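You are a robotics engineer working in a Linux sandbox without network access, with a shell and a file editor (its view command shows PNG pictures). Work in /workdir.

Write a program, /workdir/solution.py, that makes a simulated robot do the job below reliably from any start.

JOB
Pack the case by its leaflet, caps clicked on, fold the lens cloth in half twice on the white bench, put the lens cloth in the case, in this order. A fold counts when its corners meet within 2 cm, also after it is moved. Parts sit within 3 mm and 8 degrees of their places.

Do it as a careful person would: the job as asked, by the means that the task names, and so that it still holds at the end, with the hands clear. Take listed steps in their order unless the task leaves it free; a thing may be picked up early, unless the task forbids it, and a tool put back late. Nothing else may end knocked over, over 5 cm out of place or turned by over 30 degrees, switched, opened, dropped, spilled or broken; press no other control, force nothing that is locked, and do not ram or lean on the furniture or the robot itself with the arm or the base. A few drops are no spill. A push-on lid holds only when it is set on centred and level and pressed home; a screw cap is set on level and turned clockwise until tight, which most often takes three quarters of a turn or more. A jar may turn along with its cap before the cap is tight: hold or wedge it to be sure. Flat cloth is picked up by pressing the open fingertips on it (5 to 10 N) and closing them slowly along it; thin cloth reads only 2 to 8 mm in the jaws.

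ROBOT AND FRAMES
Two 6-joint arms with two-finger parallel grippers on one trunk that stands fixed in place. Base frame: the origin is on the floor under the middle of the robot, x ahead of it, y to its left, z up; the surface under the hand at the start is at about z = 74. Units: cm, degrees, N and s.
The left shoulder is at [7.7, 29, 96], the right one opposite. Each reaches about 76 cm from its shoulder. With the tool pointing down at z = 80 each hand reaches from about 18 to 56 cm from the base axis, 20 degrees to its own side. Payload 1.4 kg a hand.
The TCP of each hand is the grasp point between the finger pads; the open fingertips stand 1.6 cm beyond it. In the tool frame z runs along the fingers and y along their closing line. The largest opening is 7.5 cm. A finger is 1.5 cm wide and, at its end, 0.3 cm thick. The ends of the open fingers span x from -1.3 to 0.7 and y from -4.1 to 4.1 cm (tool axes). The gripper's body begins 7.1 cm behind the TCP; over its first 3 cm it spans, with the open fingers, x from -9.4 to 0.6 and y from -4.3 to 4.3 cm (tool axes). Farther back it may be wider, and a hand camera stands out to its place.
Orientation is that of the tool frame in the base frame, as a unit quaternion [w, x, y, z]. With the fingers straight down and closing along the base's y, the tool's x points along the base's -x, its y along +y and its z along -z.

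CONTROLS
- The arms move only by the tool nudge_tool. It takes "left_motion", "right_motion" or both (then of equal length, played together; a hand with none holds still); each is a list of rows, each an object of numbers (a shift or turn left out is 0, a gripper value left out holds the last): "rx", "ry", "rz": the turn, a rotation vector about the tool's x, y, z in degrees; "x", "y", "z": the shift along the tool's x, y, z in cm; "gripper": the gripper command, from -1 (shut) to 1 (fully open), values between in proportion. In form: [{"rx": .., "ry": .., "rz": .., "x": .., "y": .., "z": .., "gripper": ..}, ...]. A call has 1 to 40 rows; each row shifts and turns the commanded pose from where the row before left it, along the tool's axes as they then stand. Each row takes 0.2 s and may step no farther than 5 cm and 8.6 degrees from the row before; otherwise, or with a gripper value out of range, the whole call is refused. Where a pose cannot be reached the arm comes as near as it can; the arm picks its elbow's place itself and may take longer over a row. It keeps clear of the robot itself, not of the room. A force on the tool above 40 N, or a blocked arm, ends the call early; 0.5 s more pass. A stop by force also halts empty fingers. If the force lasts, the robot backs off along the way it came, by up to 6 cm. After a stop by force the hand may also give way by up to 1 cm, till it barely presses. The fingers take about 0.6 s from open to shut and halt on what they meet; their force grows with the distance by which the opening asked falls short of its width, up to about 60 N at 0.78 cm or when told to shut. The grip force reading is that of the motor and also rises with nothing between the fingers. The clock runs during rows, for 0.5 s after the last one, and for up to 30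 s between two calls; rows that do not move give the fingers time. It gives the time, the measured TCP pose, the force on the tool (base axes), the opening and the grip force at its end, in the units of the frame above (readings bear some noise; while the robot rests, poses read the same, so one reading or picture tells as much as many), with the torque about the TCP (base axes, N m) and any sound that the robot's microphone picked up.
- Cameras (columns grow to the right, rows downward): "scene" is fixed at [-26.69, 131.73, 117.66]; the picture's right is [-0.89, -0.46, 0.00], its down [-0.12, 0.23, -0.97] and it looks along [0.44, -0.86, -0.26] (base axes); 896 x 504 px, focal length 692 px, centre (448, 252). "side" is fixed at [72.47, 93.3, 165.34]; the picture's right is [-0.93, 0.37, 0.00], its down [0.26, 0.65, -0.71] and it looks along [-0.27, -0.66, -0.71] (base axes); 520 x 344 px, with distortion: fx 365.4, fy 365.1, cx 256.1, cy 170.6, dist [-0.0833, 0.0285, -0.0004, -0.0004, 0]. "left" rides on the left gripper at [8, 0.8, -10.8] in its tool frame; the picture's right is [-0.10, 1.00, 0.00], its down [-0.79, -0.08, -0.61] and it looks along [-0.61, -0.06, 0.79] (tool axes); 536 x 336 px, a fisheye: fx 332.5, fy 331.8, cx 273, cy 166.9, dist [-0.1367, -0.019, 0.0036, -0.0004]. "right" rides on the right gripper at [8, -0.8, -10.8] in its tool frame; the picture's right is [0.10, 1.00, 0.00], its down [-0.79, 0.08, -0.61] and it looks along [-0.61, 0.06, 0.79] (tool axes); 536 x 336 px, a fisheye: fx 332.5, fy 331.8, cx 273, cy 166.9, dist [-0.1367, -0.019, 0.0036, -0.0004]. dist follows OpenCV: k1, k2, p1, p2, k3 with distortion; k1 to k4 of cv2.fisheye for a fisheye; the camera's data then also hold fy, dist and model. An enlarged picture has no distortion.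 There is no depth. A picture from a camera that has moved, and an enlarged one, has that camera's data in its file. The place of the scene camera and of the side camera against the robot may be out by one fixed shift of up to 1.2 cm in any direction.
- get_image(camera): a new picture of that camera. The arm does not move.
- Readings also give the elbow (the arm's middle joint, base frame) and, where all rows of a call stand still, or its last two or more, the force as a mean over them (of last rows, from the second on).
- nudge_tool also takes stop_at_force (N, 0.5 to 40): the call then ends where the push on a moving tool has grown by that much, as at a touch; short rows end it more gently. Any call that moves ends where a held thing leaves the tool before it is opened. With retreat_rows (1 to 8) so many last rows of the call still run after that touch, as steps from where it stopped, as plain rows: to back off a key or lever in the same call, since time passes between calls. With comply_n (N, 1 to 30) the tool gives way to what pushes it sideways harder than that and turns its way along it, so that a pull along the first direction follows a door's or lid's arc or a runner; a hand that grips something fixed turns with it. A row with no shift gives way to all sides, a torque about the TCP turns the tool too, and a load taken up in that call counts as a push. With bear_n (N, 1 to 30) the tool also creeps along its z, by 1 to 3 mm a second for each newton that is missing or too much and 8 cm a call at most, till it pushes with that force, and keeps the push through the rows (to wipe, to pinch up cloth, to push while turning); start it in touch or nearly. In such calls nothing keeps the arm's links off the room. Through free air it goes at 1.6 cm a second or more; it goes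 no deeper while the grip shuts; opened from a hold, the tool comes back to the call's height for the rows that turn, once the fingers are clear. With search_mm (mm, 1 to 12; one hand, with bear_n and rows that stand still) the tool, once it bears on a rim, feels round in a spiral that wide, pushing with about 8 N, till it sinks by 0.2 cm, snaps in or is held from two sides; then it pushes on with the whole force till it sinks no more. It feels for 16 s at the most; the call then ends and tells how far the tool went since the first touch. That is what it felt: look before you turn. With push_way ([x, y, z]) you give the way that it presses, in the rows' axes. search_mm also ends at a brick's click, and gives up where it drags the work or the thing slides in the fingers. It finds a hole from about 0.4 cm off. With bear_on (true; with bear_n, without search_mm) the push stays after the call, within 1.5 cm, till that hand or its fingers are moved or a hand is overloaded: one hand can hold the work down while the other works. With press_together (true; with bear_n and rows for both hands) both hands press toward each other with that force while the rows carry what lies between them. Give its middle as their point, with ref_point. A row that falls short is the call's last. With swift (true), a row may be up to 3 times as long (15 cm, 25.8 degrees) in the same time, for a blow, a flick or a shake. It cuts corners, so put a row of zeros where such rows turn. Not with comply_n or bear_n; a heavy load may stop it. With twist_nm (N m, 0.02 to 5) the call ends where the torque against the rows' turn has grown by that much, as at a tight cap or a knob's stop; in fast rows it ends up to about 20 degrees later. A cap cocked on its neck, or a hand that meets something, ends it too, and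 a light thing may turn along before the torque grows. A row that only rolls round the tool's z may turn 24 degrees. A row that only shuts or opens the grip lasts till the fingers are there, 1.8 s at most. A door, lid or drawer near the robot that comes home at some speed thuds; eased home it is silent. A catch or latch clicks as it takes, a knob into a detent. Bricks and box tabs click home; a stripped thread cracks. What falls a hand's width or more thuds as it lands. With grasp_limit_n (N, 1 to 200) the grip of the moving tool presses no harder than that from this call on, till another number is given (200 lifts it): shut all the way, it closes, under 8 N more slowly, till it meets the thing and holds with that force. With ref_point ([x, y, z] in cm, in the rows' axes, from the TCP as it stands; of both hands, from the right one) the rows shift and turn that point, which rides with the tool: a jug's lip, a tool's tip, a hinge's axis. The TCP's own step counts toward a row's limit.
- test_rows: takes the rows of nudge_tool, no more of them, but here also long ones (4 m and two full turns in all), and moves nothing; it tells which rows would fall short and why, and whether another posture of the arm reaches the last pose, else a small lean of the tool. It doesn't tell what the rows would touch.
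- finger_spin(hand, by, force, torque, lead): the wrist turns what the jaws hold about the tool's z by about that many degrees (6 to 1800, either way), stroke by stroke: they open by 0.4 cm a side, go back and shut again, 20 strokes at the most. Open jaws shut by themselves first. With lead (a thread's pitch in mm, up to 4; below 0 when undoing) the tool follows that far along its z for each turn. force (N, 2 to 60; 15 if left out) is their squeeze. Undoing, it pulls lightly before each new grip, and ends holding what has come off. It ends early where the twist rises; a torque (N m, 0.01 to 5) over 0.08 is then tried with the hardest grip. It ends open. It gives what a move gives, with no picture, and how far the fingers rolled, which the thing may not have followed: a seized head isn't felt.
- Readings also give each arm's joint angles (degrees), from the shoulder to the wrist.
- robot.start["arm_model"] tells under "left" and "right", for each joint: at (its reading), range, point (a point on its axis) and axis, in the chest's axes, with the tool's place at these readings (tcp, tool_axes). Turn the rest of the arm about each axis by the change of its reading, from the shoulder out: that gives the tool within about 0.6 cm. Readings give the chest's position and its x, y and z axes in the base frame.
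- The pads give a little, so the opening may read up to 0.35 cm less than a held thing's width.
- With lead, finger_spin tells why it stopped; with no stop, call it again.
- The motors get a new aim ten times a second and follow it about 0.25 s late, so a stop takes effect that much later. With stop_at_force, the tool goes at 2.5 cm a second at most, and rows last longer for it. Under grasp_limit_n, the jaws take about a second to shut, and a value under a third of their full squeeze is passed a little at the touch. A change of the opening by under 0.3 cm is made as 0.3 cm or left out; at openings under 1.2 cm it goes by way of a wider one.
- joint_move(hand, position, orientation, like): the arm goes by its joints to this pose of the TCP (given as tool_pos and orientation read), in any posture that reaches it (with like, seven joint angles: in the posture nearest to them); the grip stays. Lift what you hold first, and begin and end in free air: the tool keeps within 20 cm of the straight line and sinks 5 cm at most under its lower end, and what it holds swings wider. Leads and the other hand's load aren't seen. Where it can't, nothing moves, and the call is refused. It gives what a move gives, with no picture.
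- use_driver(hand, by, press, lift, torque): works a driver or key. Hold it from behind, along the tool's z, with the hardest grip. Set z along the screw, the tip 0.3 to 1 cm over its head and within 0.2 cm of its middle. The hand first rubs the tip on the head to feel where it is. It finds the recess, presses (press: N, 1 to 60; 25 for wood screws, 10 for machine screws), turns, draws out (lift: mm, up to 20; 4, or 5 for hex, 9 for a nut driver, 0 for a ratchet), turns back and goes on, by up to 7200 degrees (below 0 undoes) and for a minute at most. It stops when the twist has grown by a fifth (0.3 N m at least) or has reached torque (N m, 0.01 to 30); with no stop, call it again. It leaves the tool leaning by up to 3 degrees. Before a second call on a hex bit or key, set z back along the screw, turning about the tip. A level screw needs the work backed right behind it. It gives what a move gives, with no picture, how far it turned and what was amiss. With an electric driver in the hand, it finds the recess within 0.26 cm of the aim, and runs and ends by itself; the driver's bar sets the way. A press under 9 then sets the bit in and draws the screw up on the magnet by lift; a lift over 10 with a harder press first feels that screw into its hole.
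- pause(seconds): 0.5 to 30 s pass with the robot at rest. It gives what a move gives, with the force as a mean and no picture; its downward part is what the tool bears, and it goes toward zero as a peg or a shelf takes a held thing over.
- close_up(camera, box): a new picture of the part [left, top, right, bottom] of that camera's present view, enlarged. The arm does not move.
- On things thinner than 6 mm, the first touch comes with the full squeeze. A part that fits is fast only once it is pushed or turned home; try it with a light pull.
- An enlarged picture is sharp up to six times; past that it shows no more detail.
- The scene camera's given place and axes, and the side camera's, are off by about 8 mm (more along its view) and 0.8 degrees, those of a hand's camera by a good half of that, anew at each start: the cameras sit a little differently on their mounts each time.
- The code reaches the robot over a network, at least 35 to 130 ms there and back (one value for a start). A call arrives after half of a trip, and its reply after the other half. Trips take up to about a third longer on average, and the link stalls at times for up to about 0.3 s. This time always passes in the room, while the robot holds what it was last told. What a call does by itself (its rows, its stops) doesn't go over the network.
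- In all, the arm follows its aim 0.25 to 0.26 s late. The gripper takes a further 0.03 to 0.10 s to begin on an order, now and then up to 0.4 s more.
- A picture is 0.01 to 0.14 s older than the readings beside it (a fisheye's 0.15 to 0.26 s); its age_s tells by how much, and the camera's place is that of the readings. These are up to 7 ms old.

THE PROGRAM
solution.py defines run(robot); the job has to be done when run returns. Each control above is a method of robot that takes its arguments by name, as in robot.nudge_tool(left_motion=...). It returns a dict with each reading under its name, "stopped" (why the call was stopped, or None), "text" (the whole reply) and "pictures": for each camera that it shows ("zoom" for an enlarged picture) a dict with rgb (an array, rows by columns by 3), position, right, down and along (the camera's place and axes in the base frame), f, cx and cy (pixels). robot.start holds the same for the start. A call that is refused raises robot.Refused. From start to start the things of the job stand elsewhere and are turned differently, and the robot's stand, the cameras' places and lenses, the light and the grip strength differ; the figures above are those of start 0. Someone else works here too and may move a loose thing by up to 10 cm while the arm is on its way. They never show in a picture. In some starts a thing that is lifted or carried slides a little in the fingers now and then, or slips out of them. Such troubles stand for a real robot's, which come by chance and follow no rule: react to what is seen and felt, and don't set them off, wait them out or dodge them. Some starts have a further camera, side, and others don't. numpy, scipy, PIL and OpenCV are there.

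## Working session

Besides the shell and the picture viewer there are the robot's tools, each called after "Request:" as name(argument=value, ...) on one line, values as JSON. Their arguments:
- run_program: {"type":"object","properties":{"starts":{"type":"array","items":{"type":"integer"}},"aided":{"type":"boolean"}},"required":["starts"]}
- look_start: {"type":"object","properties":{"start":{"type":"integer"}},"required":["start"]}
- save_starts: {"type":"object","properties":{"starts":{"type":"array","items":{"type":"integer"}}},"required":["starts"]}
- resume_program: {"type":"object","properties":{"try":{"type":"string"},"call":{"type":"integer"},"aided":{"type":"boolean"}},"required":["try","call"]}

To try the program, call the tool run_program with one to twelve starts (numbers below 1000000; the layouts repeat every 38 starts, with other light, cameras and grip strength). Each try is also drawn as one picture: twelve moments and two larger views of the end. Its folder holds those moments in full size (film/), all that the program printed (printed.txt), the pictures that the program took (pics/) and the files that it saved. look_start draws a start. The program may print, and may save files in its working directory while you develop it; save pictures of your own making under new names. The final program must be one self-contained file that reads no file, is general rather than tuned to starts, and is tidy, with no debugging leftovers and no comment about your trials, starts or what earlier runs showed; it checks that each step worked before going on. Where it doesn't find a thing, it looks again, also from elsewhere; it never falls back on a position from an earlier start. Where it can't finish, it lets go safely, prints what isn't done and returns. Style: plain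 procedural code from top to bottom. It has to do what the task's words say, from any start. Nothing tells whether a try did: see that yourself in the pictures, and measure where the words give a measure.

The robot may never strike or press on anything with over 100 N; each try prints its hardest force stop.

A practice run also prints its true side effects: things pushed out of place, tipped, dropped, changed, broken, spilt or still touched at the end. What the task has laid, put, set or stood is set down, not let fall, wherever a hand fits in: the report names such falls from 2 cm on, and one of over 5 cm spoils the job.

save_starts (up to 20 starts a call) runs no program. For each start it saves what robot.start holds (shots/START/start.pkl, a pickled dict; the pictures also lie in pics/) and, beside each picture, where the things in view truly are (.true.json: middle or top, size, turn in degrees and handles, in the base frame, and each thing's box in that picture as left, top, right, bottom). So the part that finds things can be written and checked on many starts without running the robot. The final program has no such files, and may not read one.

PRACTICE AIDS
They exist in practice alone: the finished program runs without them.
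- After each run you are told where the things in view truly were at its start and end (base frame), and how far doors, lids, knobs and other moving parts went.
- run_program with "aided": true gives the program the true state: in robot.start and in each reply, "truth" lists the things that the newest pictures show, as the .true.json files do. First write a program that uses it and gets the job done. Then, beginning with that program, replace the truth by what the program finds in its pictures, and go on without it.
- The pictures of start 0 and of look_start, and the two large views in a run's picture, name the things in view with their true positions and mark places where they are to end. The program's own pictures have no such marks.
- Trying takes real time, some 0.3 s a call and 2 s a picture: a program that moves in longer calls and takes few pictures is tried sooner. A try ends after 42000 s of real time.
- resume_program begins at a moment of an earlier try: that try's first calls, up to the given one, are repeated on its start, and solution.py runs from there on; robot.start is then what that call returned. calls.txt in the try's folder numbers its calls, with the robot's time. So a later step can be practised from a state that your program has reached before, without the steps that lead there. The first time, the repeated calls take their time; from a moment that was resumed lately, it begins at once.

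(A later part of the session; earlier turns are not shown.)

```bash
cd /workdir/dev; cat p7.py p8.py
```

```text
# ---------------------------------------------------------------- seeing the cloth

CELL = .25
MAP_X, MAP_Y = np.arange(10, 95, CELL), np.arange(-55, 75, CELL)


def direction(angle):
    return np.stack([np.cos(np.radians(angle)), np.sin(np.radians(angle))], -1)


def bearing(v):
    return np.degrees(np.arctan2(v[1], v[0]))


def top_view(views, z=BENCH + .15):
    """The bench seen from above, put together from the views, and where any of them shows it."""
    places = grid_points(MAP_X, MAP_Y, z)
    total, sight = np.zeros((len(places), 3)), np.zeros(len(places))
    for view in views:
        pixels, eye = project(view, places), view['camera'][:3, 3] - places
        weight = usable(view, pixels) * (30 * eye[:, 2] / norm(eye) ** 2) ** 6
        total += sample(view['image'], pixels) * weight[:, None]
        sight += weight
    return (total / (sight[:, None] + 1e-12)).reshape(len(MAP_X), len(MAP_Y), 3), sight.reshape(len(MAP_X), -1) > .003


def yellowness(colours):
    """1 for the cloth and 0 for the bench, in light and in shade."""
    red, green, blue = np.moveaxis(colours, -1, 0)
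    return np.clip((1 - blue / (green + 1e-3)) / .55, 0, 1) * (green > .7 * red) * (red > .95 * green) * (red > .25)


def find_front(views):
    """The x at which the bench begins."""
    image, seen = top_view(views, BENCH)
    pale = (image.min(2) > .55) & (image.min(2) > .8 * image.max(2)) | (yellowness(image) > .5)
    span = abs(MAP_Y - W['scene']['case'][1, 3] - 10) < 40
    off = ((seen & ~pale)[:, span].sum(1) >= .7 * seen[:, span].sum(1))
    nearest = min(T[0, 3] for T in W['scene'].values())
    return MAP_X[off & (MAP_X < nearest)].max(initial=17) + 1


def cloth_outline(views):
    """Points around the largest yellow patch, and the share of them that border on something seen."""
    image, seen = top_view(views)
    yellow = (seen & (yellowness(image) > .5)).astype(np.uint8)
    contours = cv2.findContours(cv2.morphologyEx(yellow, cv2.MORPH_OPEN, np.ones((3, 3))), cv2.RETR_EXTERNAL,
                                cv2.CHAIN_APPROX_NONE)[0]
    if not contours:
        return np.zeros((0, 2)), 0
    columns, rows = max(contours, key=cv2.contourArea)[:, 0].T
    return np.c_[MAP_X[rows], MAP_Y[columns]], cv2.erode(seen.astype(np.uint8), np.ones((5, 5)))[rows, columns].mean()


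def rectangle(outline, line=90):
    """The smallest rectangle around the points: middle, the axis nearest to the line, width along it, and length."""
    (x, y), sizes, angle = cv2.minAreaRect(outline.astype(np.float32))
    k = round((line - angle) / 90)
    return np.array([x, y]), angle + 90 * k, sizes[k % 2] - .5, sizes[1 - k % 2] - .5


def spots(piece, ahead, across):
    """Points of a rectangle, by shares of its half length and half width."""
    middle, line, width, length = piece
    return (middle + np.multiply.outer(ahead, direction(line - 90)) * length / 2
            + np.multiply.outer(across, direction(line)) * width / 2)


def see_cloth(hand, piece):
    """Looks at the cloth, which is thought to be this rectangle, till all of its outline is seen."""
    views, need = [], np.ones(8)
    targets = np.c_[spots(piece, [-1, -1, -1, 0, 1, 1, 1, 0], [-1, 0, 1, 1, 1, 0, -1, -1]), np.full(8, BENCH)]
    for _ in range(4):
        _, T, worth = best_view([hand], targets, need)
        use(hand)
        travel(hand, T, FULL_OPEN)
        views.append(look(hand))
        need = need * (1 - .8 * worth)
        outline, whole = cloth_outline(views)
        if whole > .99:
            break
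    return outline, views


def see_edge(view, start, along, inward):
    """How far inward of the stretch from start to start + along the view shows an edge of the cloth, or None."""
    across = np.arange(-3, 3.01, .05)
    places = start + np.linspace(0, 1, 15)[:, None, None] * along + across[:, None] * inward
    pixels = project(view, np.dstack([places, np.full(places.shape[:2], BENCH + .15)]))
    yellow, seen = yellowness(sample(view['image'], pixels)), usable(view, pixels)
    steps = np.where(seen[:, 12:] & seen[:, :-12], yellow[:, 12:] - yellow[:, :-12], 0)
    found = [np.average(across[6:-6], weights=np.maximum(s - .7 * s.max(), 0)) for s in steps if s.max() > .5]
    return np.median(found) if len(found) > 3 else None


# ---------------------------------------------------------------- handling the cloth

TIP = shift(.7, 0, 1.6)     # the corner of the fingertips that meets the bench
INSET, HEM = 1.2, 2.9       # how far from the cloth's side, and from the last crease, the fingertips pinch
LEANS = np.array([(turn, pitch, roll) for turn in range(-36, 37, 12) for pitch in range(-15, 46, 10)
                  for roll in range(-45, 46, 15)], float)
UPRIGHT = LEANS[(LEANS[:, 2] == 0) & (LEANS[:, 1] > 0)]
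STRAIGHT = UPRIGHT[UPRIGHT[:, 0] == 0]
# Ways of the fingertips: distance to the side on which the cloth comes to lie, and height.
LIFT = np.array([(0, 0), (0, 15.5)])
LAY = np.array([(19, 14.5), (14.5, 11.2), (9, 8.5), (4.5, 5.2), (0, 1.2)])
STOW = np.array([(12, 12.5), (6.5, 8), (2, 3.5), (0, 1.4)])


def leaning(points, yaw, leans):
    """Tool poses with the fingertips at the points, for each lean (turn, pitch and roll) from the yaw."""
    turn, pitch, roll = np.reshape(leans, (-1, 3)).T
    R = Rotation.from_euler('ZXY', np.c_[yaw + turn, roll, 180 - pitch], degrees=True).as_matrix()
    poses = np.tile(np.eye(4), np.shape(points)[:-1] + (len(R), 1, 1))
    poses[..., :3, :3], poses[..., :3, 3] = R, np.asarray(points)[..., None, :] - R @ TIP[:3, 3]
    return poses


def way_points(places, line, side, way):
    """The points of a way that ends at each of the places; side is 1 on the left of the line and -1 on its right."""
    xy = np.reshape(places, (-1, 1, 2)) + side * way[:, :1] * direction(line + 90)
    return np.dstack([xy, np.broadcast_to(BENCH + way[:, 1], xy.shape[:2])])


def lean_costs(hand, points, yaw, leans, liked=(0, 15, 0), fence=(0, np.inf)):
    """What each lean costs at each point; infinite if out of reach, in the way of things, or beyond the fence.

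    The fence keeps the hands apart. It is given by its bearing and its distance from the fingertips.
    """
    hull = hand_points(5)[::2] - TIP[:3, 3]
    cloud = hull[hull[:, 2] < -3] @ leaning(np.zeros(3), yaw, leans)[:, :3, :3].transpose(0, 2, 1)
    room = joint_room(hand, leaning(points, yaw, leans))
    fine = (room > 0) & ((cloud[..., :2] @ direction(fence[0])).max(1) < fence[1])
    index = np.nonzero(fine)
    cloud = points[index[:-1]][:, None] + cloud[index[-1]]
    fine[index] = (on_map(W['floor'], cloud) < cloud[..., 2] - 1).all(1)
    return np.where(fine, 3 * np.exp(-abs(room) / 3), np.inf) + (((leans - liked) / (25, 50, 45)) ** 2).sum(1)


def line_ends(middles, line, span):
    """Place, yaw and fence of each hand on a line: far apart both face along it, close together they face each other."""
    left, right = (middles + s * span / 2 * direction(line) for s in (1, -1))
    if span > 20:
        return {'right': (right, line, (line, 7.5)), 'left': (left, line, (line + 180, span - 9))}
    return {'right': (right, line, (line, span / 2 - .6)), 'left': (left, line + 180, (line + 180, span / 2 - .6))}


def both_cost(middles, line, span, side, way, leans):
    return sum(lean_costs(hand, way_points(places, line, side, way), yaw, leans, fence=fence).min(-1).mean(-1)
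               for hand, (places, yaw, fence) in line_ends(middles, line, span).items())


def one_cost(hand, places, yaw, side, way, leans=STRAIGHT):
    """For each place and lean the cost of taking one hand along the way."""
    return lean_costs(hand, way_points(places, yaw, side, way), yaw, leans).mean(1)


def free_places(line, width, length, step=2.0):
    """Middles at which such a rectangle lies on the bench, clear of all things."""
    middles = grid_points(np.arange(W['front'] + 6, 62, step), np.arange(-40, 40, step))[:, :2]
    ground = spots((middles[:, None], line, width, length), *grid_points(*[np.linspace(-1, 1, 15)] * 2).T[:2])
    return middles[((on_map(W['floor'], ground) == BENCH) & (ground[..., 0] > W['front'])).all(1)]


def cheapest(options, what):
    """The rest of the option whose first entry is the lowest."""
    best = min(options, key=lambda option: option[0], default=[np.inf])
    if np.isinf(best[0]):
        raise Trouble('there is no way to ' + what)
    return best[1:]


def fingertips(hand):
    return (tool_now(hand) @ TIP)[:3, 3]


def set_all_fingers(hands, widths):
    return send({hand: [joints_for(hand, W['command'][hand])] * len(widths) for hand in hands}, widths)


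def slide(piece, goal, goal_line):
    """Draws the flat cloth over the bench under both fingertips, till its middle lies at the goal."""
    middle, line, width, length = piece
    steps = np.linspace(0, 1, 3 + int(max(norm(goal - middle), abs(goal_line - line) / 3) / 1.5))
    frames = np.array([pose(rot([0, 0, line - 90 + k * (goal_line - line)]), [*(middle + k * (goal - middle)), BENCH])
                       for k in steps])
    options = []
    for x, y, _ in grid_points(np.array([-1, 0, 1]) * (length / 2 - 5), np.array([-1, 0, 1]) * (width / 2 - 5.5)):
        way = apply(frames[-1], [x, y, 0]) - apply(frames[0], [x, y, 0])
        lead = unit(way) @ (apply(frames[0], [x, y, 0]) - frames[0][:3, 3])
        for hand in SIDE:
            for yaw in range(-180, 180, 30):
                for pitch in (5, 20, 35):
                    poses = frames @ tool([x, y, 0], yaw, pitch) @ inv(TIP)
                    room, cloud = joint_room(hand, poses).min(), placed_points(poses, hand_points(6)[::2])
                    if room > 2 and (on_map(W['floor'], cloud) < cloud[..., 2] + 1).all():
                        options.append((-norm(way) - lead + pitch / 10 + 20 / room, hand, poses))
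    hand, poses = cheapest(options, 'slide the cloth into reach')
    use(hand)
    travel(hand, shift(z=2) @ poses[0], 6)
    settle(hand, shift(z=.6) @ poses[0], within=(.5, .5, .4, .6, .6, 5))
    follow({hand: [poses[0]] * 8 + list(poses)}, bear_n=3)
    lag = (poses[-1] @ TIP)[:2, 3] - fingertips(hand)[:2]       # the soft wrist stays behind by about as much each time
    follow({hand: path_to(tool_now(hand), shift(*lag) @ poses[-1], least=8)}, bear_n=3)
    glide(hand, shift(z=4) @ tool_now(hand), 1.5)


def aim(hand, place, yaw, lean, width, edges):
    """Looks down on a place on the cloth and gives the pose for a pinch there, set right by the cloth's edges.

    Each edge is given by its bearing and its distance from the place.
    """
    down = leaning(np.r_[place, BENCH], yaw, lean)[0]
    travel(hand, shift(z=7) @ down, width)
    view, rows, offsets = look(hand), list(.01 * np.eye(2)), [0, 0]
    for angle, distance in edges:
        out, along = direction(angle), direction(angle + 90)
        offset = see_edge(view, place + distance * out - 3 * along, 6 * along, -out)
        note((hand, angle, offset))
        if offset is not None:
            rows.append(-out)
            offsets.append(offset)
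    return shift(*np.linalg.lstsq(rows, offsets, rcond=None)[0]) @ down


def bear_down(hand, force):
    for _ in range(3):
        height = fingertips(hand)[2]
        press(hand, TIP, force)
        if height - fingertips(hand)[2] < .6:
            break


def pinch(downs, width, force):
    """Presses each hand's open fingertips on the cloth at its pose and closes them along it; gives the thinnest hold."""
    for hand, down in downs.items():
        glide(hand, shift(z=.8) @ down, 1.5)
        settle(hand, shift(z=.8) @ down, within=(.2, .2, .4, .7, .7, 3))
        glide(hand, shift(z=-.2) @ down, .4)
        bear_down(hand, force)
        W['squeeze'][hand] = 200
    if not set_all_fingers(downs, np.r_[np.arange(width, 1.2, -.35), 0, 0]):
        for hand in downs:
            press(hand, TIP, force)
        set_all_fingers(downs, [0, 0])
    for hand in downs:
        press(hand, TIP, 0)
    return min(map(opening, downs))


def unpinch(hands, width, force):
    """Opens the fingers, on the cloth with the force so that its ridge is spread flat, and lifts them off."""
    for hand in hands if force else ():
        bear_down(hand, force)
    set_all_fingers(hands, np.r_[np.arange(1.3, width, .4), width, width])
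    follow({hand: path_to(tool_now(hand), shift(z=6) @ tool_now(hand), 1.5, least=6)[:6] for hand in hands})


# ---------------------------------------------------------------- folding

def move_line(middle, line, span, side, step, leans):
    """Brings the fingertips of both hands together to a step of a way; tells whether they still hold the cloth."""
    left, right = fingertips('left'), fingertips('right')
    start, end = (left + right) / 2, way_points(middle, line, side, np.array([step]))[0, 0]
    start_line, ways = bearing(left - right), {hand: [tool_now(hand)] for hand in SIDE}
    for k in np.linspace(0, 1, 2 + int(max(norm(end - start) / 6, abs(line - start_line) / 15)))[1:]:
        point, poses = start + k * (end - start), {}
        for hand, (place, yaw, fence) in line_ends(point[:2], start_line + k * (line - start_line), span).items():
            lean = LEANS[lean_costs(hand, np.r_[place, point[2]][None], yaw, LEANS, leans[hand], fence).argmin()]
            poses[hand] = leaning(np.r_[place, point[2]], yaw, lean)[0]
        for hand, way in paths_to({hand: way[-1] for hand, way in ways.items()}, poses, 1.5, 4).items():
            ways[hand] += way
    return follow({hand: way[1:] for hand, way in ways.items()}) and min(map(opening, SIDE)) > .06


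def reach_cost(middles, line, width):
    return both_cost(middles, line, width - 2 * INSET, 1, LIFT[:1], UPRIGHT)


def bring_near(piece):
    """Slides the flat cloth to where both hands reach the ends of its midline; tells whether that was needed."""
    middle, line, width, length = piece
    now, options = reach_cost(middle, line, width)[0], []
    for goal_line in range(70, 111, 10):
        middles = free_places(goal_line, width - 1, length - 1, 1.5)
        cost = reach_cost(middles, goal_line, width) + norm(middles - middle) / 40 + abs(goal_line - line) / 100
        options += [(c, c, m, goal_line) for c, m in zip(cost, middles)]
    cost, goal, goal_line = cheapest(options + [(now, now, middle, line)], 'reach the cloth with both hands')
    note(('reach', now, cost, goal, goal_line))
    if now < cost + .6:
        return False
    slide(piece, goal, goal_line)
    return True


def plan_strip(piece, side):
    """Where to lay the cloth after the first fold, so that both hands reach it for the second: fingertips and line."""
    middle, line, width, length = piece
    options = []
    for goal_line in range(-30, 46, 15):
        middles = free_places(goal_line, width + 1, length / 2 + 2)
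        again = both_cost(middles, goal_line + 90, length / 2 - 2 * INSET, 1, LIFT, UPRIGHT) + norm(middles - middle) / 100
        near = again.argsort()[:25]
        ends = middles[near] - side * (length / 4 - 2.3) * direction(goal_line + 90)
        cost = again[near] + both_cost(ends, goal_line, width - 2 * INSET, side, LAY[[0, 2, -1]], LEANS)
        options += [(c + abs(goal_line - line) / 150, end, goal_line) for c, end in zip(cost, ends)]
    note(('strip', min([o[0] for o in options], default=0)))
    return cheapest(options, 'lay down the folded cloth')


def fold(piece, goal, goal_line, side):
    """Lifts the cloth by both ends of its midline, so that the halves hang together, and draws it down flat."""
    middle, line, width, length = piece
    leans, downs = {}, {}
    park('left')
    for hand, (place, yaw, fence) in line_ends(middle, line, width - 2 * INSET).items():
        leans[hand] = UPRIGHT[lean_costs(hand, np.array([[*place, BENCH]]), yaw, UPRIGHT, fence=fence).argmin()]
        edges = (fence[0] + 180, INSET), (line + 90, length / 2), (line - 90, length / 2)
        downs[hand] = aim(hand, place, yaw, leans[hand], 4.2, edges)
    downs = vary(downs)
    note(('fold', goal, goal_line, side, *leans.values()))
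    if pinch(downs, 4.2, 8) < .08:
        raise Trouble('the hands did not get the cloth')
    note('pinched')
    left, right = fingertips('left')[:2], fingertips('right')[:2]
    moves = [((left + right) / 2, bearing(left - right), LIFT[1])] + [(goal, goal_line, step) for step in LAY]
    for middle, line, step in moves:
        if not move_line(middle, line, norm(left - right) - .3, side, step, leans):
            raise Trouble('the cloth slipped from the fingers')
        note('step%d' % step[0])
    unpinch(SIDE, 3.5, 0)
    note('rel')
    park('right')
    W['active'] = 'left'
    return goal + side * (length / 4 - 2.3) * direction(goal_line + 90), goal_line + 90, length / 2, width


def carry(hand, end, yaw, side, lean, way):
    """Lifts the pinched cloth till it hangs, takes it to the way's start and draws it down along the way."""
    up = tool_now(hand)
    up = shift(z=BENCH + way[0, 1] - fingertips(hand)[2]) @ up
    glide(hand, up, 1.5)
    note('up')
    hanging = grid_points(np.linspace(-7.5, 7.5, 9), [-1.5, 1.5], 1.5 - way[0, 1]) @ rot([0, 0, heading(up)[0]]).T
    poses = leaning(way_points(end, yaw, side, way)[0], yaw, lean)[:, 0]
    travel(hand, poses[0], load=('cloth', hanging @ up[:3, :3] + TIP[:3, 3]))
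    note('there')
    if not follow({hand: sum((path_to(A, B, 1.2) for A, B in zip(poses, poses[1:])), [])}) or opening(hand) < .06:
        raise Trouble('the cloth slipped from the fingers')
    settle(hand, poses[-1], within=(.5, .5, .4, 1.5, 1.5, 5), tries=3)


def plan_stow(size):
    """For each straight lean the cost of laying the folded cloth in the bay, and how: place, yaw and side."""
    middle, turn = apply(W['scene']['case'], [*BAY_MIDDLE, 0])[:2], bearing(W['scene']['case'][:, 0])
    plans = [(middle - side * (size / 2 - HEM) * direction(yaw + 90), yaw, side)
             for yaw in turn + np.array([-90, 0, 90]) for side in (-1, 1)]
    cost = np.array([one_cost('right', *plan, STOW)[0] + .5 * (plan[2] * direction(plan[1] + 90)[1] > -.5) for plan in plans])
    return cost.min(0), [plans[i] for i in cost.argmin(0)]


def fold_again(piece):
    """Lifts the strip by its middle, so that its halves hang together, and draws it down flat."""
    middle, line, width, length = piece
    stow_cost, options = plan_stow(width)[0], []
    takes = [(hand, line + turn, one_cost(hand, middle, line + turn, 1, LIFT)[0]) for hand in SIDE for turn in (0, 180)]
    for yaw in range(-180, 180, 15):
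        middles = free_places(yaw, width + 2, length / 2 + 2, 3)
        for side in (-1, 1):
            ends = middles - side * (length / 4 - 2.3) * direction(yaw + 90)
            again = np.min([(one_cost('right', ends, yaw + turn, 1, LIFT * .8) + stow_cost).min(-1, initial=np.inf)
                            for turn in (0, 180)], 0) + norm(middles - middle) / 60
            near = again.argsort()[:10]
            for hand, take_yaw, take in takes:
                cost = again[near, None] + take + one_cost(hand, ends[near], yaw, side, LAY[[0, -1]])
                cost += abs((yaw - take_yaw + 180) % 360 - 180) / 200
                options += [(c.min(), hand, take_yaw, STRAIGHT[c.argmin()], end, yaw, side) for c, end in zip(cost, ends[near])]
    hand, take_yaw, lean, end, yaw, side = cheapest(options, 'fold the cloth again')
    note(('again', min(o[0] for o in options), hand, take_yaw, lean, end, yaw, side))
    use(hand)
    down = aim(hand, middle, take_yaw, lean, 6, ((0, width / 2), (180, width / 2), (90, length / 2), (-90, length / 2)))
    down = vary(down)
    if pinch({hand: down}, 6, 10) < .08:
        raise Trouble('the hand did not get the cloth')
    note('pinched')
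    carry(hand, end, yaw, side, lean, LAY)
    unpinch([hand], 3.5, 0)
    return end + side * (length / 4 - 2.3) * direction(yaw + 90), yaw + 90 - 90 * side, width, length / 2


def stow(piece):
    """Pinches the folded cloth beside its last crease, which is on the right of the line, and lays it in the bay."""
    middle, line, width, length = piece
    place, (stow_cost, plans) = middle + (length / 2 - HEM) * direction(line - 90), plan_stow(length)
    options = []
    for side in (-1, 1):
        take_yaw = line + 90 - 90 * side
        for lean, take in zip(STRAIGHT, one_cost('right', place, take_yaw, 1, LIFT * .8)[0]):
            for yaw in bearing(W['scene']['case'][:, 0]) + np.array([-90, 0, 90]):
                end = apply(W['scene']['case'], [*BAY_MIDDLE, 0])[:2] - side * (length / 2 - HEM) * direction(yaw + 90)
                options.append((take + one_cost('right', end, yaw, side, STOW, lean[None])[0, 0], take_yaw, lean, end, yaw, side))
    take_yaw, lean, end, yaw, side = cheapest(options, 'bring the cloth to the case')
    note(('stow', min(o[0] for o in options), take_yaw, lean, end, yaw, side))
    use('right')
    down = aim('right', place, take_yaw, lean, 5, ((0, width / 2), (180, width / 2), (-90 * side, HEM)))
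    if pinch({'right': down}, 5, 10) < .08:
        raise Trouble('the hand did not get the cloth')
    note('pinched')
    carry('right', end, yaw, side, lean, STOW)
    note('laid')
    unpinch(['right'], 5, 5)
```

```bash
cd /workdir/dev; cat p5.py p6.py; cat dbg.py cx.py rx.py y0.py y1.py x16.py x17.py x18.py x4.py
```

```text
# ---------------------------------------------------------------- packing

ORDER = ('loupe', 'tin', 'blower', 'brush', 'cleaner', 'swab tube', 'tin cap', 'swab cap', 'cleaner cap')
# For each cap: the part it closes, the height of its seat on that part and the height of the neck's top.
CAP = {'tin cap': ('tin', 2.37, 3.2), 'swab cap': ('swab tube', 5.92, 6.86), 'cleaner cap': ('cleaner', 6.04, 7.04)}
# For each part: the radius where it is held, heights of the fingertips over its foot, and the squeeze (N).
HOLD = {'loupe': (1.8, (2.1,), 20), 'tin': (2.3, (1.55,), 20), 'blower': (2.25, (2.3, 3.0), 8),
        'brush': (1.1, (2.4, 3.2), 15), 'cleaner': (1.68, (3.0, 4.3), 20), 'swab tube': (1.28, (3.2, 4.5), 12),
        'tin cap': (2.4, (.25,), 12), 'swab cap': (1.39, (.3,), 12), 'cleaner cap': (1.44, (.6, 1.3), 12)}
PITCHES = (-10, 0, 10, 20, 28, 35, 41, 46, 50, 54)
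YAWS = np.arange(-130, 131, 10)


def height_of(name):
    return SHAPE[name][:, 0].max()


def goal_of(name):
    """Where a part belongs."""
    if name in CAP:
        return W['scene'][CAP[name][0]] @ shift(z=CAP[name][1])
    return W['scene']['case'] @ shift(*POCKET[name][:2], CASE_FLOOR)


def hold_of(name, tip, pitch):
    """The tool's pose in the frame of a part that it holds with its fingertips at this height."""
    s, c = np.sin(np.radians(pitch)), np.cos(np.radians(pitch))
    return tool([-(.9 if name in CAP or name == 'tin' else .5) * s, 0, tip + 1.6 * c + .75 * abs(s)], 0, pitch)


def hold_costs(hand, name, hold, places, spare):
    """For each place the cost of the best yaw at which the hand can hold the part there, and that yaw."""
    poses = np.array([shift(*p) for p in places])[:, None] @ np.array([twist([0, 0, 0, 0, 0, y]) @ hold for y in YAWS])
    room = np.minimum(joint_room(hand, poses), joint_room(hand, shift(z=4) @ poses) + 2)
    cost = np.where(room > 0, .6 * np.exp(-room / 3) + .001 * abs(joints_for(hand, poses)[..., 5]), np.inf)
    fine = np.isfinite(cost)
    if fine.any():
        cost[fine] += crowding(placed_points(poses[fine], hand_points(2 * HOLD[name][0] + spare)), [name])
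    return cost.min(1), YAWS[cost.argmin(1)]


def plan_move(name, goal):
    """The hand, its hold, the yaws at both ends and the place to go to: the goal, or a stop on the way to it."""
    holds = [(hand, hold_of(name, tip, pitch), .05 * (hand != W['active']) + (pitch - 12) ** 2 / 5000)
             for hand in SIDE for tip in HOLD[name][1] for pitch in PITCHES]
    start, extra = W['scene'][name][:3, 3], np.array([h[2] for h in holds])

    def costs(places, spare):
        return np.array([hold_costs(hand, name, hold, places, spare) for hand, hold, _ in holds]).transpose(1, 0, 2)

    (leave, leave_yaw), (arrive, arrive_yaw) = costs([start], 1.6)[..., 0], costs([goal[:3, 3]], .7)[..., 0]
    i = (leave + arrive + extra).argmin()
    excess = leave[i] + arrive[i] - leave.min() - arrive.min() if np.isfinite(leave[i] + arrive[i]) else np.inf
    if excess > .6:
        stops = apply(W['scene']['case'], grid_points(np.arange(-26, 7, 4), np.arange(-30, 27, 4), 0))
        stops = stops[(floor_under(stops, 5.5, [name]) == BENCH) & (norm(stops - start) > 2) & ~on_cloth(stops, 3)]
        pause, pause_yaw = costs(stops, 1.6)
        first, second = pause + (leave + extra)[:, None], pause + (arrive + extra)[:, None]
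        k = (first.min(0) + second.min(0)).argmin()
        j, last = first[:, k].argmin(), second[:, k].argmin()
        if max(leave[j], pause[j, k]) + max(arrive[last], pause[last, k]) + .3 < leave[i] + arrive[i]:
            return holds[j][0], holds[j][1], leave_yaw[j], pause_yaw[j, k], shift(*stops[k])
    if not leave[i] + arrive[i] < 8:
        raise Trouble('no hand can bring the %s to its place' % name)
    W['dbg'] = leave[i], arrive[i], excess
    return holds[i][0], holds[i][1], leave_yaw[i], arrive_yaw[i], goal


def on_cloth(points, margin):
    return np.zeros(len(points), bool)


IN_FINGERS = np.array([.3, .2, .3, 1.5, 5, .001])


def upright(T, yaw):
    return pose(rot([0, 0, yaw]), T[:3, 3])


def see_part(views, name, guess, spread, reaches=(.8, .5, .3, .15, .1)):
    """The part's pose in the views, or None if they do not show it near the guess."""
    T, share, count, _ = fit(views, name, guess, spread, reaches)
    return T if share > .45 and count > 15 else None


def look_at(hand, name):
    """A picture and a close look at a part."""
    view = look(hand)
    return [view, close_look(view, apply(W['scene'][name], [0, 0, height_of(name) / 2 - .5]), height_of(name) / 2 + 3)]


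def find_again(names):
    """Seeks parts that are not where they were: first near there, then all over the bench."""
    middle = W['scene'][names[0]][:3, 3] if names[0] in W['scene'] else None
    views = []
    for places in ([bench_places(middle, 13)] if middle is not None else []) + [bench_places()]:
        targets = places[::37] + [0, 0, 2]
        need = np.ones(len(targets))
        for _ in range(3 if len(places) < 5000 else 6):
            hand, T, worth = best_view(SIDE, targets, need)
            use(hand)
            travel(hand, T, FULL_OPEN)
            views.append(look(hand))
            align(views[-1])
            need = need * (1 - .8 * worth)
            find_parts(views, names, places)
            if all(name in W['scene'] for name in names):
                return
    raise Trouble('the %s is not to be found' % ' and the '.join(n for n in names if n not in W['scene']))


def holds(hand, name):
    return -.9 < opening(hand) - 2 * HOLD[name][0] < .7


def pick(hand, name, hold, yaw):
    """Takes a standing part. Gives its pose in the tool frame, or None if it was not where it had been."""
    width, planned = 2 * HOLD[name][0] + 2, W['scene'][name]
    back = np.clip((height_of(name) + 2.8 - hold[2, 3]) / -hold[2, 2], 4, 9)
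    above = upright(planned, yaw) @ hold @ shift(z=-back)
    cloud = apply(above, hand_points(width))
    travel(hand, shift(z=max(0, (floor_under(cloud, 1.2) + 1.2 - cloud[:, 2]).max())) @ above, width)
    for rise, spread in ((1.0, .8), (0, .3)):
        seen = see_part(look_at(hand, name), name, W['scene'][name], [spread, spread, .15, .001, .001, .001])
        if seen is None or norm(seen[:3, 3] - planned[:3, 3]) > 1.5:
            return None
        W['scene'][name] = seen
        T = shift(z=rise) @ upright(seen, yaw) @ hold
        if rise:
            travel(hand, T)
        else:
            glide(hand, T, .5)
        settle(hand, T, within=(.3, .3, .3, 3, 3, 5) if rise else (.12, .12, .12, 1.2, 1.2, 5))
    grip = inv(tool_now(hand)) @ upright(seen, yaw)
    grip[1, 3] = 0
    W['squeeze'][hand] = HOLD[name][2]
    set_fingers(hand, [0, 0])
    if holds(hand, name):
        glide(hand, shift(z=1.2) @ tool_now(hand), .4)
    if holds(hand, name):
        W['scene'][name] = tool_now(hand) @ grip
        views = look_at(hand, name)
        seen = see_part(views, name, W['scene'][name], IN_FINGERS, (.5, .3, .15, .1))
        return grip if seen is None else inv(views[0]['tool']) @ seen
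    return None


def see_held(hand, name, grip, goal_from):
    """The held part's pose in the tool frame and its goal, both as the hand's camera sees them now."""
    W['scene'][name] = tool_now(hand) @ grip
    views, scene = look_at(hand, name), dict(W['scene'])
    held, share, _, _ = fit(views, name, scene[name], IN_FINGERS / 8, (.15, .1))
    if share < .75:
        slid, better, _, _ = fit(views, name, scene[name], IN_FINGERS * [1, .3, 2, .3, 1, 1], (1, .6, .3, .15, .1))
        if better > share + .1:
            held, share = slid, better
    if share < .4:
        raise Trouble('the %s is not seen in the fingers' % name)
    W['scene'][name] = scene[name] = held
    case, share, _, _ = fit(views, 'case', scene['case'], SAME_CASE, (.8, .4, .2, .15))
    if share > .4:
        W['scene'] = {n: T if n == name else case @ inv(scene['case']) @ T for n, T in scene.items()}
    if name in CAP:
        base = CAP[name][0]
        seen = see_part(views, base, W['scene'][base], [.08, .08, .05, 1.5, 1.5, .001], (.4, .2, .15))
        W['scene'][base] = W['scene'][base] if seen is None else seen
    goal, W['scene'] = goal_from(name), scene
    return inv(views[0]['tool']) @ held, goal


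def rise_over(hand, grip, goal):
    return (tool_now(hand) @ grip)[2, 3] - goal[2, 3]


def press(hand, grip, force):
    """Pushes the frame grip straight down with the force: each joint leads by its share of the load."""
    now = tool_now(hand)
    lever = np.degrees(jacobian(hand, joints_for(hand, now), shift(*(now @ grip)[:3, 3]))[2]) / 100
    lead = -force * lever / STIFFNESS
    start, end = joints_for(hand, W['command'][hand]), read_joints(hand) + W['sag'][hand] + lead + SLACK * np.tanh(lead)
    return send({hand: [start + (end - start) * k for k in (.34, .67, 1, 1)]})


def insert(hand, name, grip, yaw):
    """Sets the held part into its pocket or onto its neck. Gives the grip and the goal as last seen."""
    entry = CAP[name][2] - CAP[name][1] if name in CAP else FOAM_TOP - CASE_FLOOR
    over = height_of(CAP[name][0]) - CAP[name][1] if name in CAP else entry
    travel(hand, shift(z=over + 1.2) @ upright(goal_of(name), yaw) @ inv(grip), load=(name, apply(grip, part_points(name))))
    for aside in ((0, 0), (0, 0), (.25, 0), (-.25, 0), (0, .25), (0, -.25), (.45, 0), (-.45, 0)):
        for rise in (entry + .45, entry + .3):
            grip, goal = see_held(hand, name, grip, goal_of)
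            goal = upright(goal, yaw) @ shift(*aside)
            if rise_over(hand, grip, goal) > rise + .5:
                settle(hand, shift(z=over + .7) @ goal, grip, (.2, .2, .5, 2, 2, 6), 3)
                glide(hand, shift(z=rise) @ goal @ inv(grip), .5)
            settle(hand, shift(z=rise) @ goal, grip, (.07, .07, .2, 1.5, 1.5, 6))
        glide(hand, shift(z=-.3) @ goal @ inv(grip), .3)
        if name in CAP or rise_over(hand, grip, goal) < entry - .6:
            return grip, goal
        glide(hand, shift(z=entry + .6) @ goal @ inv(grip), .5)
    raise Trouble('the %s does not go in' % name)


def click_on(hand, name, grip, goal):
    """Presses a held cap harder and harder till it snaps on."""
    W['squeeze'][hand] = 35
    set_fingers(hand, [0])
    see_held(hand, name, grip, goal_of)
    for force in range(4, 33, 4):
        if 'snap' in W['heard'] or not press(hand, grip, force):
            break
    press(hand, grip, 0)
    see_held(hand, name, grip, goal_of)
    return 'snap' in W['heard']


def let_go(hand, name):
    """Opens the fingers a little and lifts them off the part."""
    set_fingers(hand, [2 * HOLD[name][0] + .9] * 2)
    W['squeeze'][hand] = 200
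    T = tool_now(hand)
    glide(hand, T @ shift(z=-np.clip((W['scene'][name][2, 3] + height_of(name) + 2.5 - T[2, 3]) / -T[2, 2], 4, 8)), 1)


def set_down(hand, name, grip, place):
    """Stands the held part on the bench."""
    travel(hand, shift(z=1.2) @ place @ inv(grip), load=(name, apply(grip, part_points(name))))
    grip, _ = see_held(hand, name, grip, lambda _: place)
    settle(hand, shift(z=.6) @ place, grip, (.5, .5, .3, 1.2, 1.2, 8))
    glide(hand, shift(z=-.3) @ place @ inv(grip), .3)
    W['scene'][name] = shift(*(tool_now(hand) @ grip)[:2, 3], BENCH)
    let_go(hand, name)


def pack(name):
    for attempt in range(6):
        goal = goal_of(name)
        hand, hold, yaw, end_yaw, end = plan_move(name, goal)
        use(hand)
        grip = pick(hand, name, hold, yaw)
        if grip is None:
            let_go(hand, name)
            find_again([name])
            continue
        if end is not goal:
            set_down(hand, name, grip, upright(end, end_yaw))
            continue
        W['heard'] = ''
        grip, goal = insert(hand, name, grip, end_yaw)
        if name in CAP:
            click_on(hand, name, grip, goal)
        W['scene'][name] = goal_of(name)
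        let_go(hand, name)
        look_at(hand, name)
        return


import pickle,os,time,traceback,inspect,sys
np.set_printoptions(precision=2,suppress=True,linewidth=180)
LOG=open('log.txt','w');VIEWS=[];CALLS=[]
def log(*a): print(*a,file=LOG,flush=True)
def begin(robot):
    W.update({'robot':robot,'reply':robot.start,'scene':{},'offset':{h:np.zeros(6) for h in SIDE},'drift':{h:np.zeros(3) for h in SIDE},'mount':{h:np.eye(4) for h in SIDE},'command':{},'sag':{h:np.zeros(6) for h in SIDE},'squeeze':{h:200 for h in SIDE},'heard':'','last view':{},'open view':{},'active':None})
def pack_view(v):
    v={k:a for k,a in v.items() if k not in('free','hulls')};v['image']=cv2.imencode('.png',(v['image']*v['white']).round().astype(np.uint8))[1];return v
def who(k=2): return sys._getframe(k).f_code.co_name
_make_view=make_view
def make_view(*a):
    v=_make_view(*a);v['id']=len(VIEWS);v['scene']=dict(W['scene']);v['n']=len(CALLS);VIEWS.append(pack_view(v));CALLS.append(None);return v
_call=call
def call(tool_name,**a):
    r=_call(tool_name,**a);CALLS.append({k:v for k,v in r.items() if k not in('pictures','truth')})
    extra=[l for l in r['text'].split('\n') if l.strip() and not l.startswith(('left_','right_','chest','time_s','left joints allow','right joints allow','stops so far'))]
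    if r['stopped'] or extra: log('   !',len(CALLS),r['stopped'],' '.join(extra)[:200])
    return r
_fit=fit
def fit(views,name,guess,spread,reaches):
    r=_fit(views,name,guess,spread,reaches)
    if who() not in('see_case','align','find_parts'): log(f'   fit v{views[0].get("id")} {name} {r[1]:.2f} {r[2]}',between(guess,r[0]),who(3 if who()=='see_part' else 2))
    return r
_settle=settle
def settle(hand,goal,grip=np.eye(4),*a,**k):
    n=len(CALLS);ok=_settle(hand,goal,grip,*a,**k);log('   settle',ok,len(CALLS)-n,miss_of(hand,goal,grip));return ok
_plan_move=plan_move
def plan_move(name,goal):
    r=_plan_move(name,goal);log(len(CALLS),W['reply']['time_s'],'PLAN',name,r[0],'pitch',heading(r[1])[1].round(),'z',r[1][2,3].round(1),r[2],r[3],'' if r[4] is goal else r[4][:3,3]);return r
_see_held=see_held
def see_held(hand,name,grip,goal_from):
    g,goal=_see_held(hand,name,grip,goal_from);P=tool_now(hand)@g;log('   held-goal',P[:3,3]-goal[:3,3],'tilt',np.degrees(P[:2,2]),np.degrees(goal[:2,2]),who());return g,goal
_rise_over=rise_over
def rise_over(hand,*a):
    r=_rise_over(hand,*a);log('   rise',round(r,2),'w',opening(hand),W['reply'][hand+'_gripper_force']);return r
def dump():
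    pickle.dump((VIEWS,{k:W[k] for k in W if k in('scene','offset','mount','drift','cloth','edge')},CALLS),open('d.pkl','wb'))
import glob
START=int(os.getcwd().split('start')[-1]) if 'start' in os.getcwd() else 0
def save(tag,im): cv2.imwrite(f'z{len(glob.glob("z*.png")):02d}_{tag}.png',im)
def true_cloth(tag=None,pic=False):
    r=W['robot'].get_image(camera='scene');t=[t for t in r.get('truth',[]) if t['name']=='lens cloth']
    if not t: return None
    c=np.array(t[0]['own_corners'])
    if tag: log(tag,c.round(1).tolist(),'open',t[0]['lies_open'],'top',t[0]['top_z'],'gaps',np.array([norm(c[i]-c[i-1]) for i in range(4)]).round(1))
    if pic:
        p=r['pictures']['scene'];e=np.r_[c.mean(0)[:2],79]-p['position'];u=p['cx']+p['f']*(e@p['right'])/(e@p['along']);v=p['cy']+p['f']*(e@p['down'])/(e@p['along']);u=int(np.clip(u,130,766));v=int(np.clip(v,80,424))
        save(tag,W['robot'].close_up(camera='scene',box=[u-130,v-80,u+130,v+80])['pictures']['zoom']['rgb'][...,::-1])
    return c
def shot(tag,hand):
    v=look(hand);save(tag+hand[0],(v['image']*v['white']).clip(0,255).astype(np.uint8)[:,60:480,::-1]);return v
def topdump(tag,views,outline):
    im,seen=top_view(views);im=(im[...,::-1]*190).clip(0,255).astype(np.uint8);c=outline.mean(0);i,j=int((c[0]-10)/CELL),int((c[1]+55)/CELL)
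    im=np.pad(im,((90,90),(90,90),(0,0)))[i+20:i+160,j+20:j+160][::-1,::-1];save(tag,cv2.resize(im,None,fx=2,fy=2))
    R=rectangle(outline);log(tag,'rect',R[0],np.array(R[1:]),len(views))
def spread(tag,pic=False):
    c=true_cloth(None if not pic else tag,pic);d=norm(c[:,None]-c[None]);log('  ',tag,'adj',np.array([d[i,i-1] for i in range(4)]).round(1),'diag',round(d[0,2],1),round(d[1,3],1),'mean',c.mean(0).round(1));return c
def resume(robot,run):
    begin(robot);_,S,_=pickle.load(open(f'/workdir/runs/{run}/d.pkl','rb'));W.update(S);W['front']=W['scene']['case'][0,3]-28.3
    for h in SIDE: anchor(h,read_pose(h))
    for h in SIDE:
        if opening(h)>7: W['open view'][h]=look(h)
def state(tag,hands=SIDE,pic=False):
    true_cloth(tag,pic);log('   tips',*[fingertips(h) for h in hands],*[opening(h) for h in hands],*[np.array(W['reply'][h+'_wrist_force']) for h in hands])
def note(tag): pass
FR={};H=['left']
def uv(tag,pic=False):
    r=true_cloth();c=r[:,:2]-FR['o'];d=norm(r[:,None]-r[None])
    if pic: scenepic(tag,(r.mean(0)+fingertips(H[0]))/2)
    t=fingertips(H[0]);log(f'{tag:8s} u',(c@FR['u']).round(1),'v',(c@FR['v']).round(1),'z',(r[:,2]-74).round(1),'max',d.max().round(1),'w',opening(H[0]),'tip',np.r_[(t[:2]-FR['o'])@np.c_[FR['u'],FR['v']],t[2]-74].round(1));return r
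def scenepic(tag,at,cam=None,half=(110,95)):
    cam=cam or ('side' if 'side' in W['robot'].start.get('pictures',{}) and 0 else 'scene')
    p=W['robot'].get_image(camera=cam)['pictures'][cam];e=at-p['position'];u=p['cx']+p['f']*(e@p['right'])/(e@p['along']);v=p['cy']+p['f']*(e@p['down'])/(e@p['along']);h,w=p['rgb'].shape[:2];a,b=half;u=int(np.clip(u,a,w-a));v=int(np.clip(v,b,h-b))
    save(tag,W['robot'].close_up(camera=cam,box=[u-a,v-b,u+a,v+b])['pictures']['zoom']['rgb'][...,::-1])
def zoom(tag,r=7,back=2,hand=None):
    hand=hand or H[0];v=look(hand);z=close_look(v,apply(tool_now(hand),[back,0,1.0]),r);save(tag,(z['image']*z['white']).clip(0,255).astype(np.uint8)[...,::-1])
def touch(hand,down,force):
    glide(hand,shift(z=1.2)@down,1.5);settle(hand,shift(z=1.2)@down,within=(.2,.2,.4,.7,.7,3));glide(hand,shift(z=-.2)@down,.4);bear_down(hand,force);W['squeeze'][hand]=200
def sweep(hand,C,widths,offsets):
    return send({hand:[joints_for(hand,shift(*o)@C) for o in offsets]},widths)
FR={};H=['left'];V={}
def uv(tag,pic=False):
    r=true_cloth();c=r[:,:2]-r[:,:2].mean(0);d=norm(r[:,None]-r[None])
    if pic: scenepic(tag,r.mean(0)+[0,0,5 if r[:,2].mean()>75 else 2],half=(90,80))
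    log(f'{tag:8s} u',(c@FR['u']).round(1),'v',(c@FR['v']).round(1),'z',(r[:,2]-74).round(1),'max',d.max().round(1),'w',opening('left'),opening('right'));return r
def note(tag):
    if type(tag)==tuple:
        if tag[0] in('fold',): log(*tag)
    elif 'u' in FR and tag in('pinched','step0','step19','rel'):
        uv(tag,tag=='step19')
        if tag=='pinched': zoom('E',7,0,'left');zoom('O',7,0,'right')
def vary(downs):
    if 'u' not in FR: return downs
    v=FR['v'];d={'left':shift(*(-v*(V['e']-INSET)+V['de']*FR['u']))@downs['left'],'right':shift(*(v*(V['o']-INSET)+V['do']*FR['u']))@downs['right']}
    c=true_cloth()[:,:2].mean(0)
    for h in d: p=(d[h]@TIP)[:2,3]-c;log('   aim',h,'u',round(p@FR['u'],1),'v',round(p@v,1))
    return d
def packet(P,tag):
    o,views=see_cloth('left',P);Q=rectangle(o,P[1]);topdump(tag,views,o)
    return P if os.getcwd().startswith('/tmp/mock') else Q
FR={};H=['left'];V={}
def uv(tag,pic=False):
    r=true_cloth();c=r[:,:2]-r[:,:2].mean(0);d=norm(r[:,None]-r[None])
    if pic: scenepic(tag,r.mean(0)+[0,0,5 if r[:,2].mean()>75 else 2],half=(90,80))
    log(f'{tag:8s} u',(c@FR['u']).round(1),'v',(c@FR['v']).round(1),'z',(r[:,2]-74).round(1),'max',d.max().round(1),'w',opening('left'),opening('right'));return r
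def note(tag):
    if type(tag)==tuple:
        if tag[0] in('fold',): log(*tag)
    elif 'u' in FR and tag in('pinched','step0','step19','rel'):
        uv(tag,tag=='step19')
        if tag=='pinched': zoom('E',7,0,'left');zoom('O',7,0,'right')
def vary(downs):
    if 'u' not in FR: return downs
    v=FR['v'];d={'left':shift(*(-v*(V['e']-INSET)+V['de']*FR['u']))@downs['left'],'right':shift(*(v*(V['o']-INSET)+V['do']*FR['u']))@downs['right']}
    c=true_cloth()[:,:2].mean(0)
    for h in d: p=(d[h]@TIP)[:2,3]-c;log('   aim',h,'u',round(p@FR['u'],1),'v',round(p@v,1))
    return d
def packet(P,tag):
    o,views=see_cloth('left',P);Q=rectangle(o,P[1]);topdump(tag,views,o)
    return P if os.getcwd().startswith('/tmp/mock') else Q
def run(robot):
    begin(robot);h='left'
    try:
        V.update(zip(('e','o','de','do','side'),VAR[START]));log('VAR',V)
        views=survey();o,whole=cloth_outline(views);W['front']=find_front(views)
        if os.getcwd().startswith('/tmp/mock'):
            for n in ORDER: W['scene'][n]=goal_of(n)
        W['floor']=floor_map(1.5);P=rectangle(o)
        for attempt in range(4):
            o,views=see_cloth('left',P);P=rectangle(o)
            if attempt==3 or not bring_near(P): break
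        P=fold(P,*plan_strip(P,1),1);Q=packet(P,'strip');dump();log('call',len(CALLS))
        middle,line,width,length=Q;sd=V['side']
        FR.update(u=sd*direction(line+90),v=direction(line));uv('strip')
        P=fold(Q,middle-sd*6*direction(line+90),line,sd);packet(P,'packet');true_cloth('end')
    except Exception: log(traceback.format_exc());print('FAILED',traceback.format_exc()[-100:])
    dump()
VAR={0:(1.2,1.2,0,0,1),4:(1.2,1.2,0,0,1),11:(1.8,1.2,0,0,1),23:(2.4,1.2,0,0,1),14:(1.8,1.2,0,0,-1),8:(1.2,2.0,0,0,-1),5:(2.4,2.0,0,0,-1)}
def run(robot):
    resume(robot,'037_start23');h='left';W['floor']=floor_map(1.5);W['active']=h
    try:
        V.update(e=.6,o=1.2,de=-.3,do=0);sd=1
        middle,line,width,length=Q=(np.array([45.02,18.75]),87.8,14.1,28.1)
        FR.update(u=sd*direction(line+90),v=direction(line));uv('strip')
        P=fold(Q,middle-sd*6*direction(line+90),line,sd);packet(P,'packet');true_cloth('end')
    except Exception: log(traceback.format_exc());print('FAILED',traceback.format_exc()[-100:])
_pinch=pinch
def pinch(downs,width,force):
    for hand,down in downs.items(): touch(hand,down,force)
    zoom('touch',6,0,'left');uv('touch')
    set_all_fingers(downs,np.arange(width,2.5,-.35));zoom('half',6,0,'left')
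    set_all_fingers(downs,np.r_[np.arange(2.3,1.2,-.35),0,0])
    for hand in downs: press(hand,TIP,0)
    return min(map(opening,downs))
def asym(h,down,u,width,force,lead,show):
    touch(h,down,force);C=W['command'][h];p0=fingertips(h)
    if show: zoom('touch',6,0,h)
    ws=np.r_[np.arange(width,1.29,-.3),0,0];off=[u*((width-max(w,.6))/2+lead) for w in ws]
    if show: k=len(ws)//2;sweep(h,C,ws[:k],off[:k]);zoom('half',6,0,h);ws,off=ws[k:],off[k:]
    sweep(h,C,ws,off);log('   moved',round((fingertips(h)-p0)[:2]@u,2),'of',(width-.6)/2,'z',round(p0[2]-74,2));press(h,TIP,0)
    if show: zoom('shut',6,0,h)
def run(robot):
    resume(robot,'037_start23');h='left';H[0]=h;W['floor']=floor_map(1.5);W['active']='left';use(h)
    try:
        line=88.7;u=direction(line+90);FR.update(u=u,v=direction(line));r=uv('packet');scenepic('packet',np.array([45,18,75.]),half=(60,40))
        for k,(inset,width,force,roll) in enumerate(((1.0,5,5,0),(1.5,6,5,4),(.5,4,5,4))):
            r=true_cloth()[:,:2].mean(0);edge=r-13.3*u-6.6*FR['v'];place=edge+inset*u
            lean=np.array([0,20,-roll]);down=aim(h,place,line-180,lean,width,((line-90,inset),(line,7.2),(line+180,7.2)))
            log('roll',(down[:3,1]*np.sign(down[:2,1]@u))[2])
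            asym(h,down,u,width,force,.4,k<2);uv('regrasp')
            end=np.array([47.,18.]);glide(h,shift(z=14)@tool_now(h),1.5);uv('up',k==0)
            for P in leaning(way_points(end,line,1,LAY)[0],line-180,(0,20,0))[:,0]: glide(h,P,1.2)
            uv('laid');unpinch([h],4,0);uv('rel');true_cloth('rel');scenepic('rel',np.array([43,18,75.]),half=(60,40))
    except Exception: log(traceback.format_exc());print('FAILED',traceback.format_exc()[-100:])
_press=press
def press(hand,grip,force):
    A=tool_now(hand)@grip;ok=_press(hand,grip,force);B=tool_now(hand)@grip;d=between(A,B)
    log('   press',force,A[:3,:3]@d[:3],A[:3,:3]@d[3:],'F',np.array(W['reply'][hand+'_wrist_force']),np.array(W['reply'][hand+'_moment']));return ok
def run(robot):
    begin(robot)
    try:
        survey()
        for name in ORDER: pack(name)
        park(W['active'])
    except Exception: log(traceback.format_exc());print('FAILED',traceback.format_exc()[-150:])
    dump()
```

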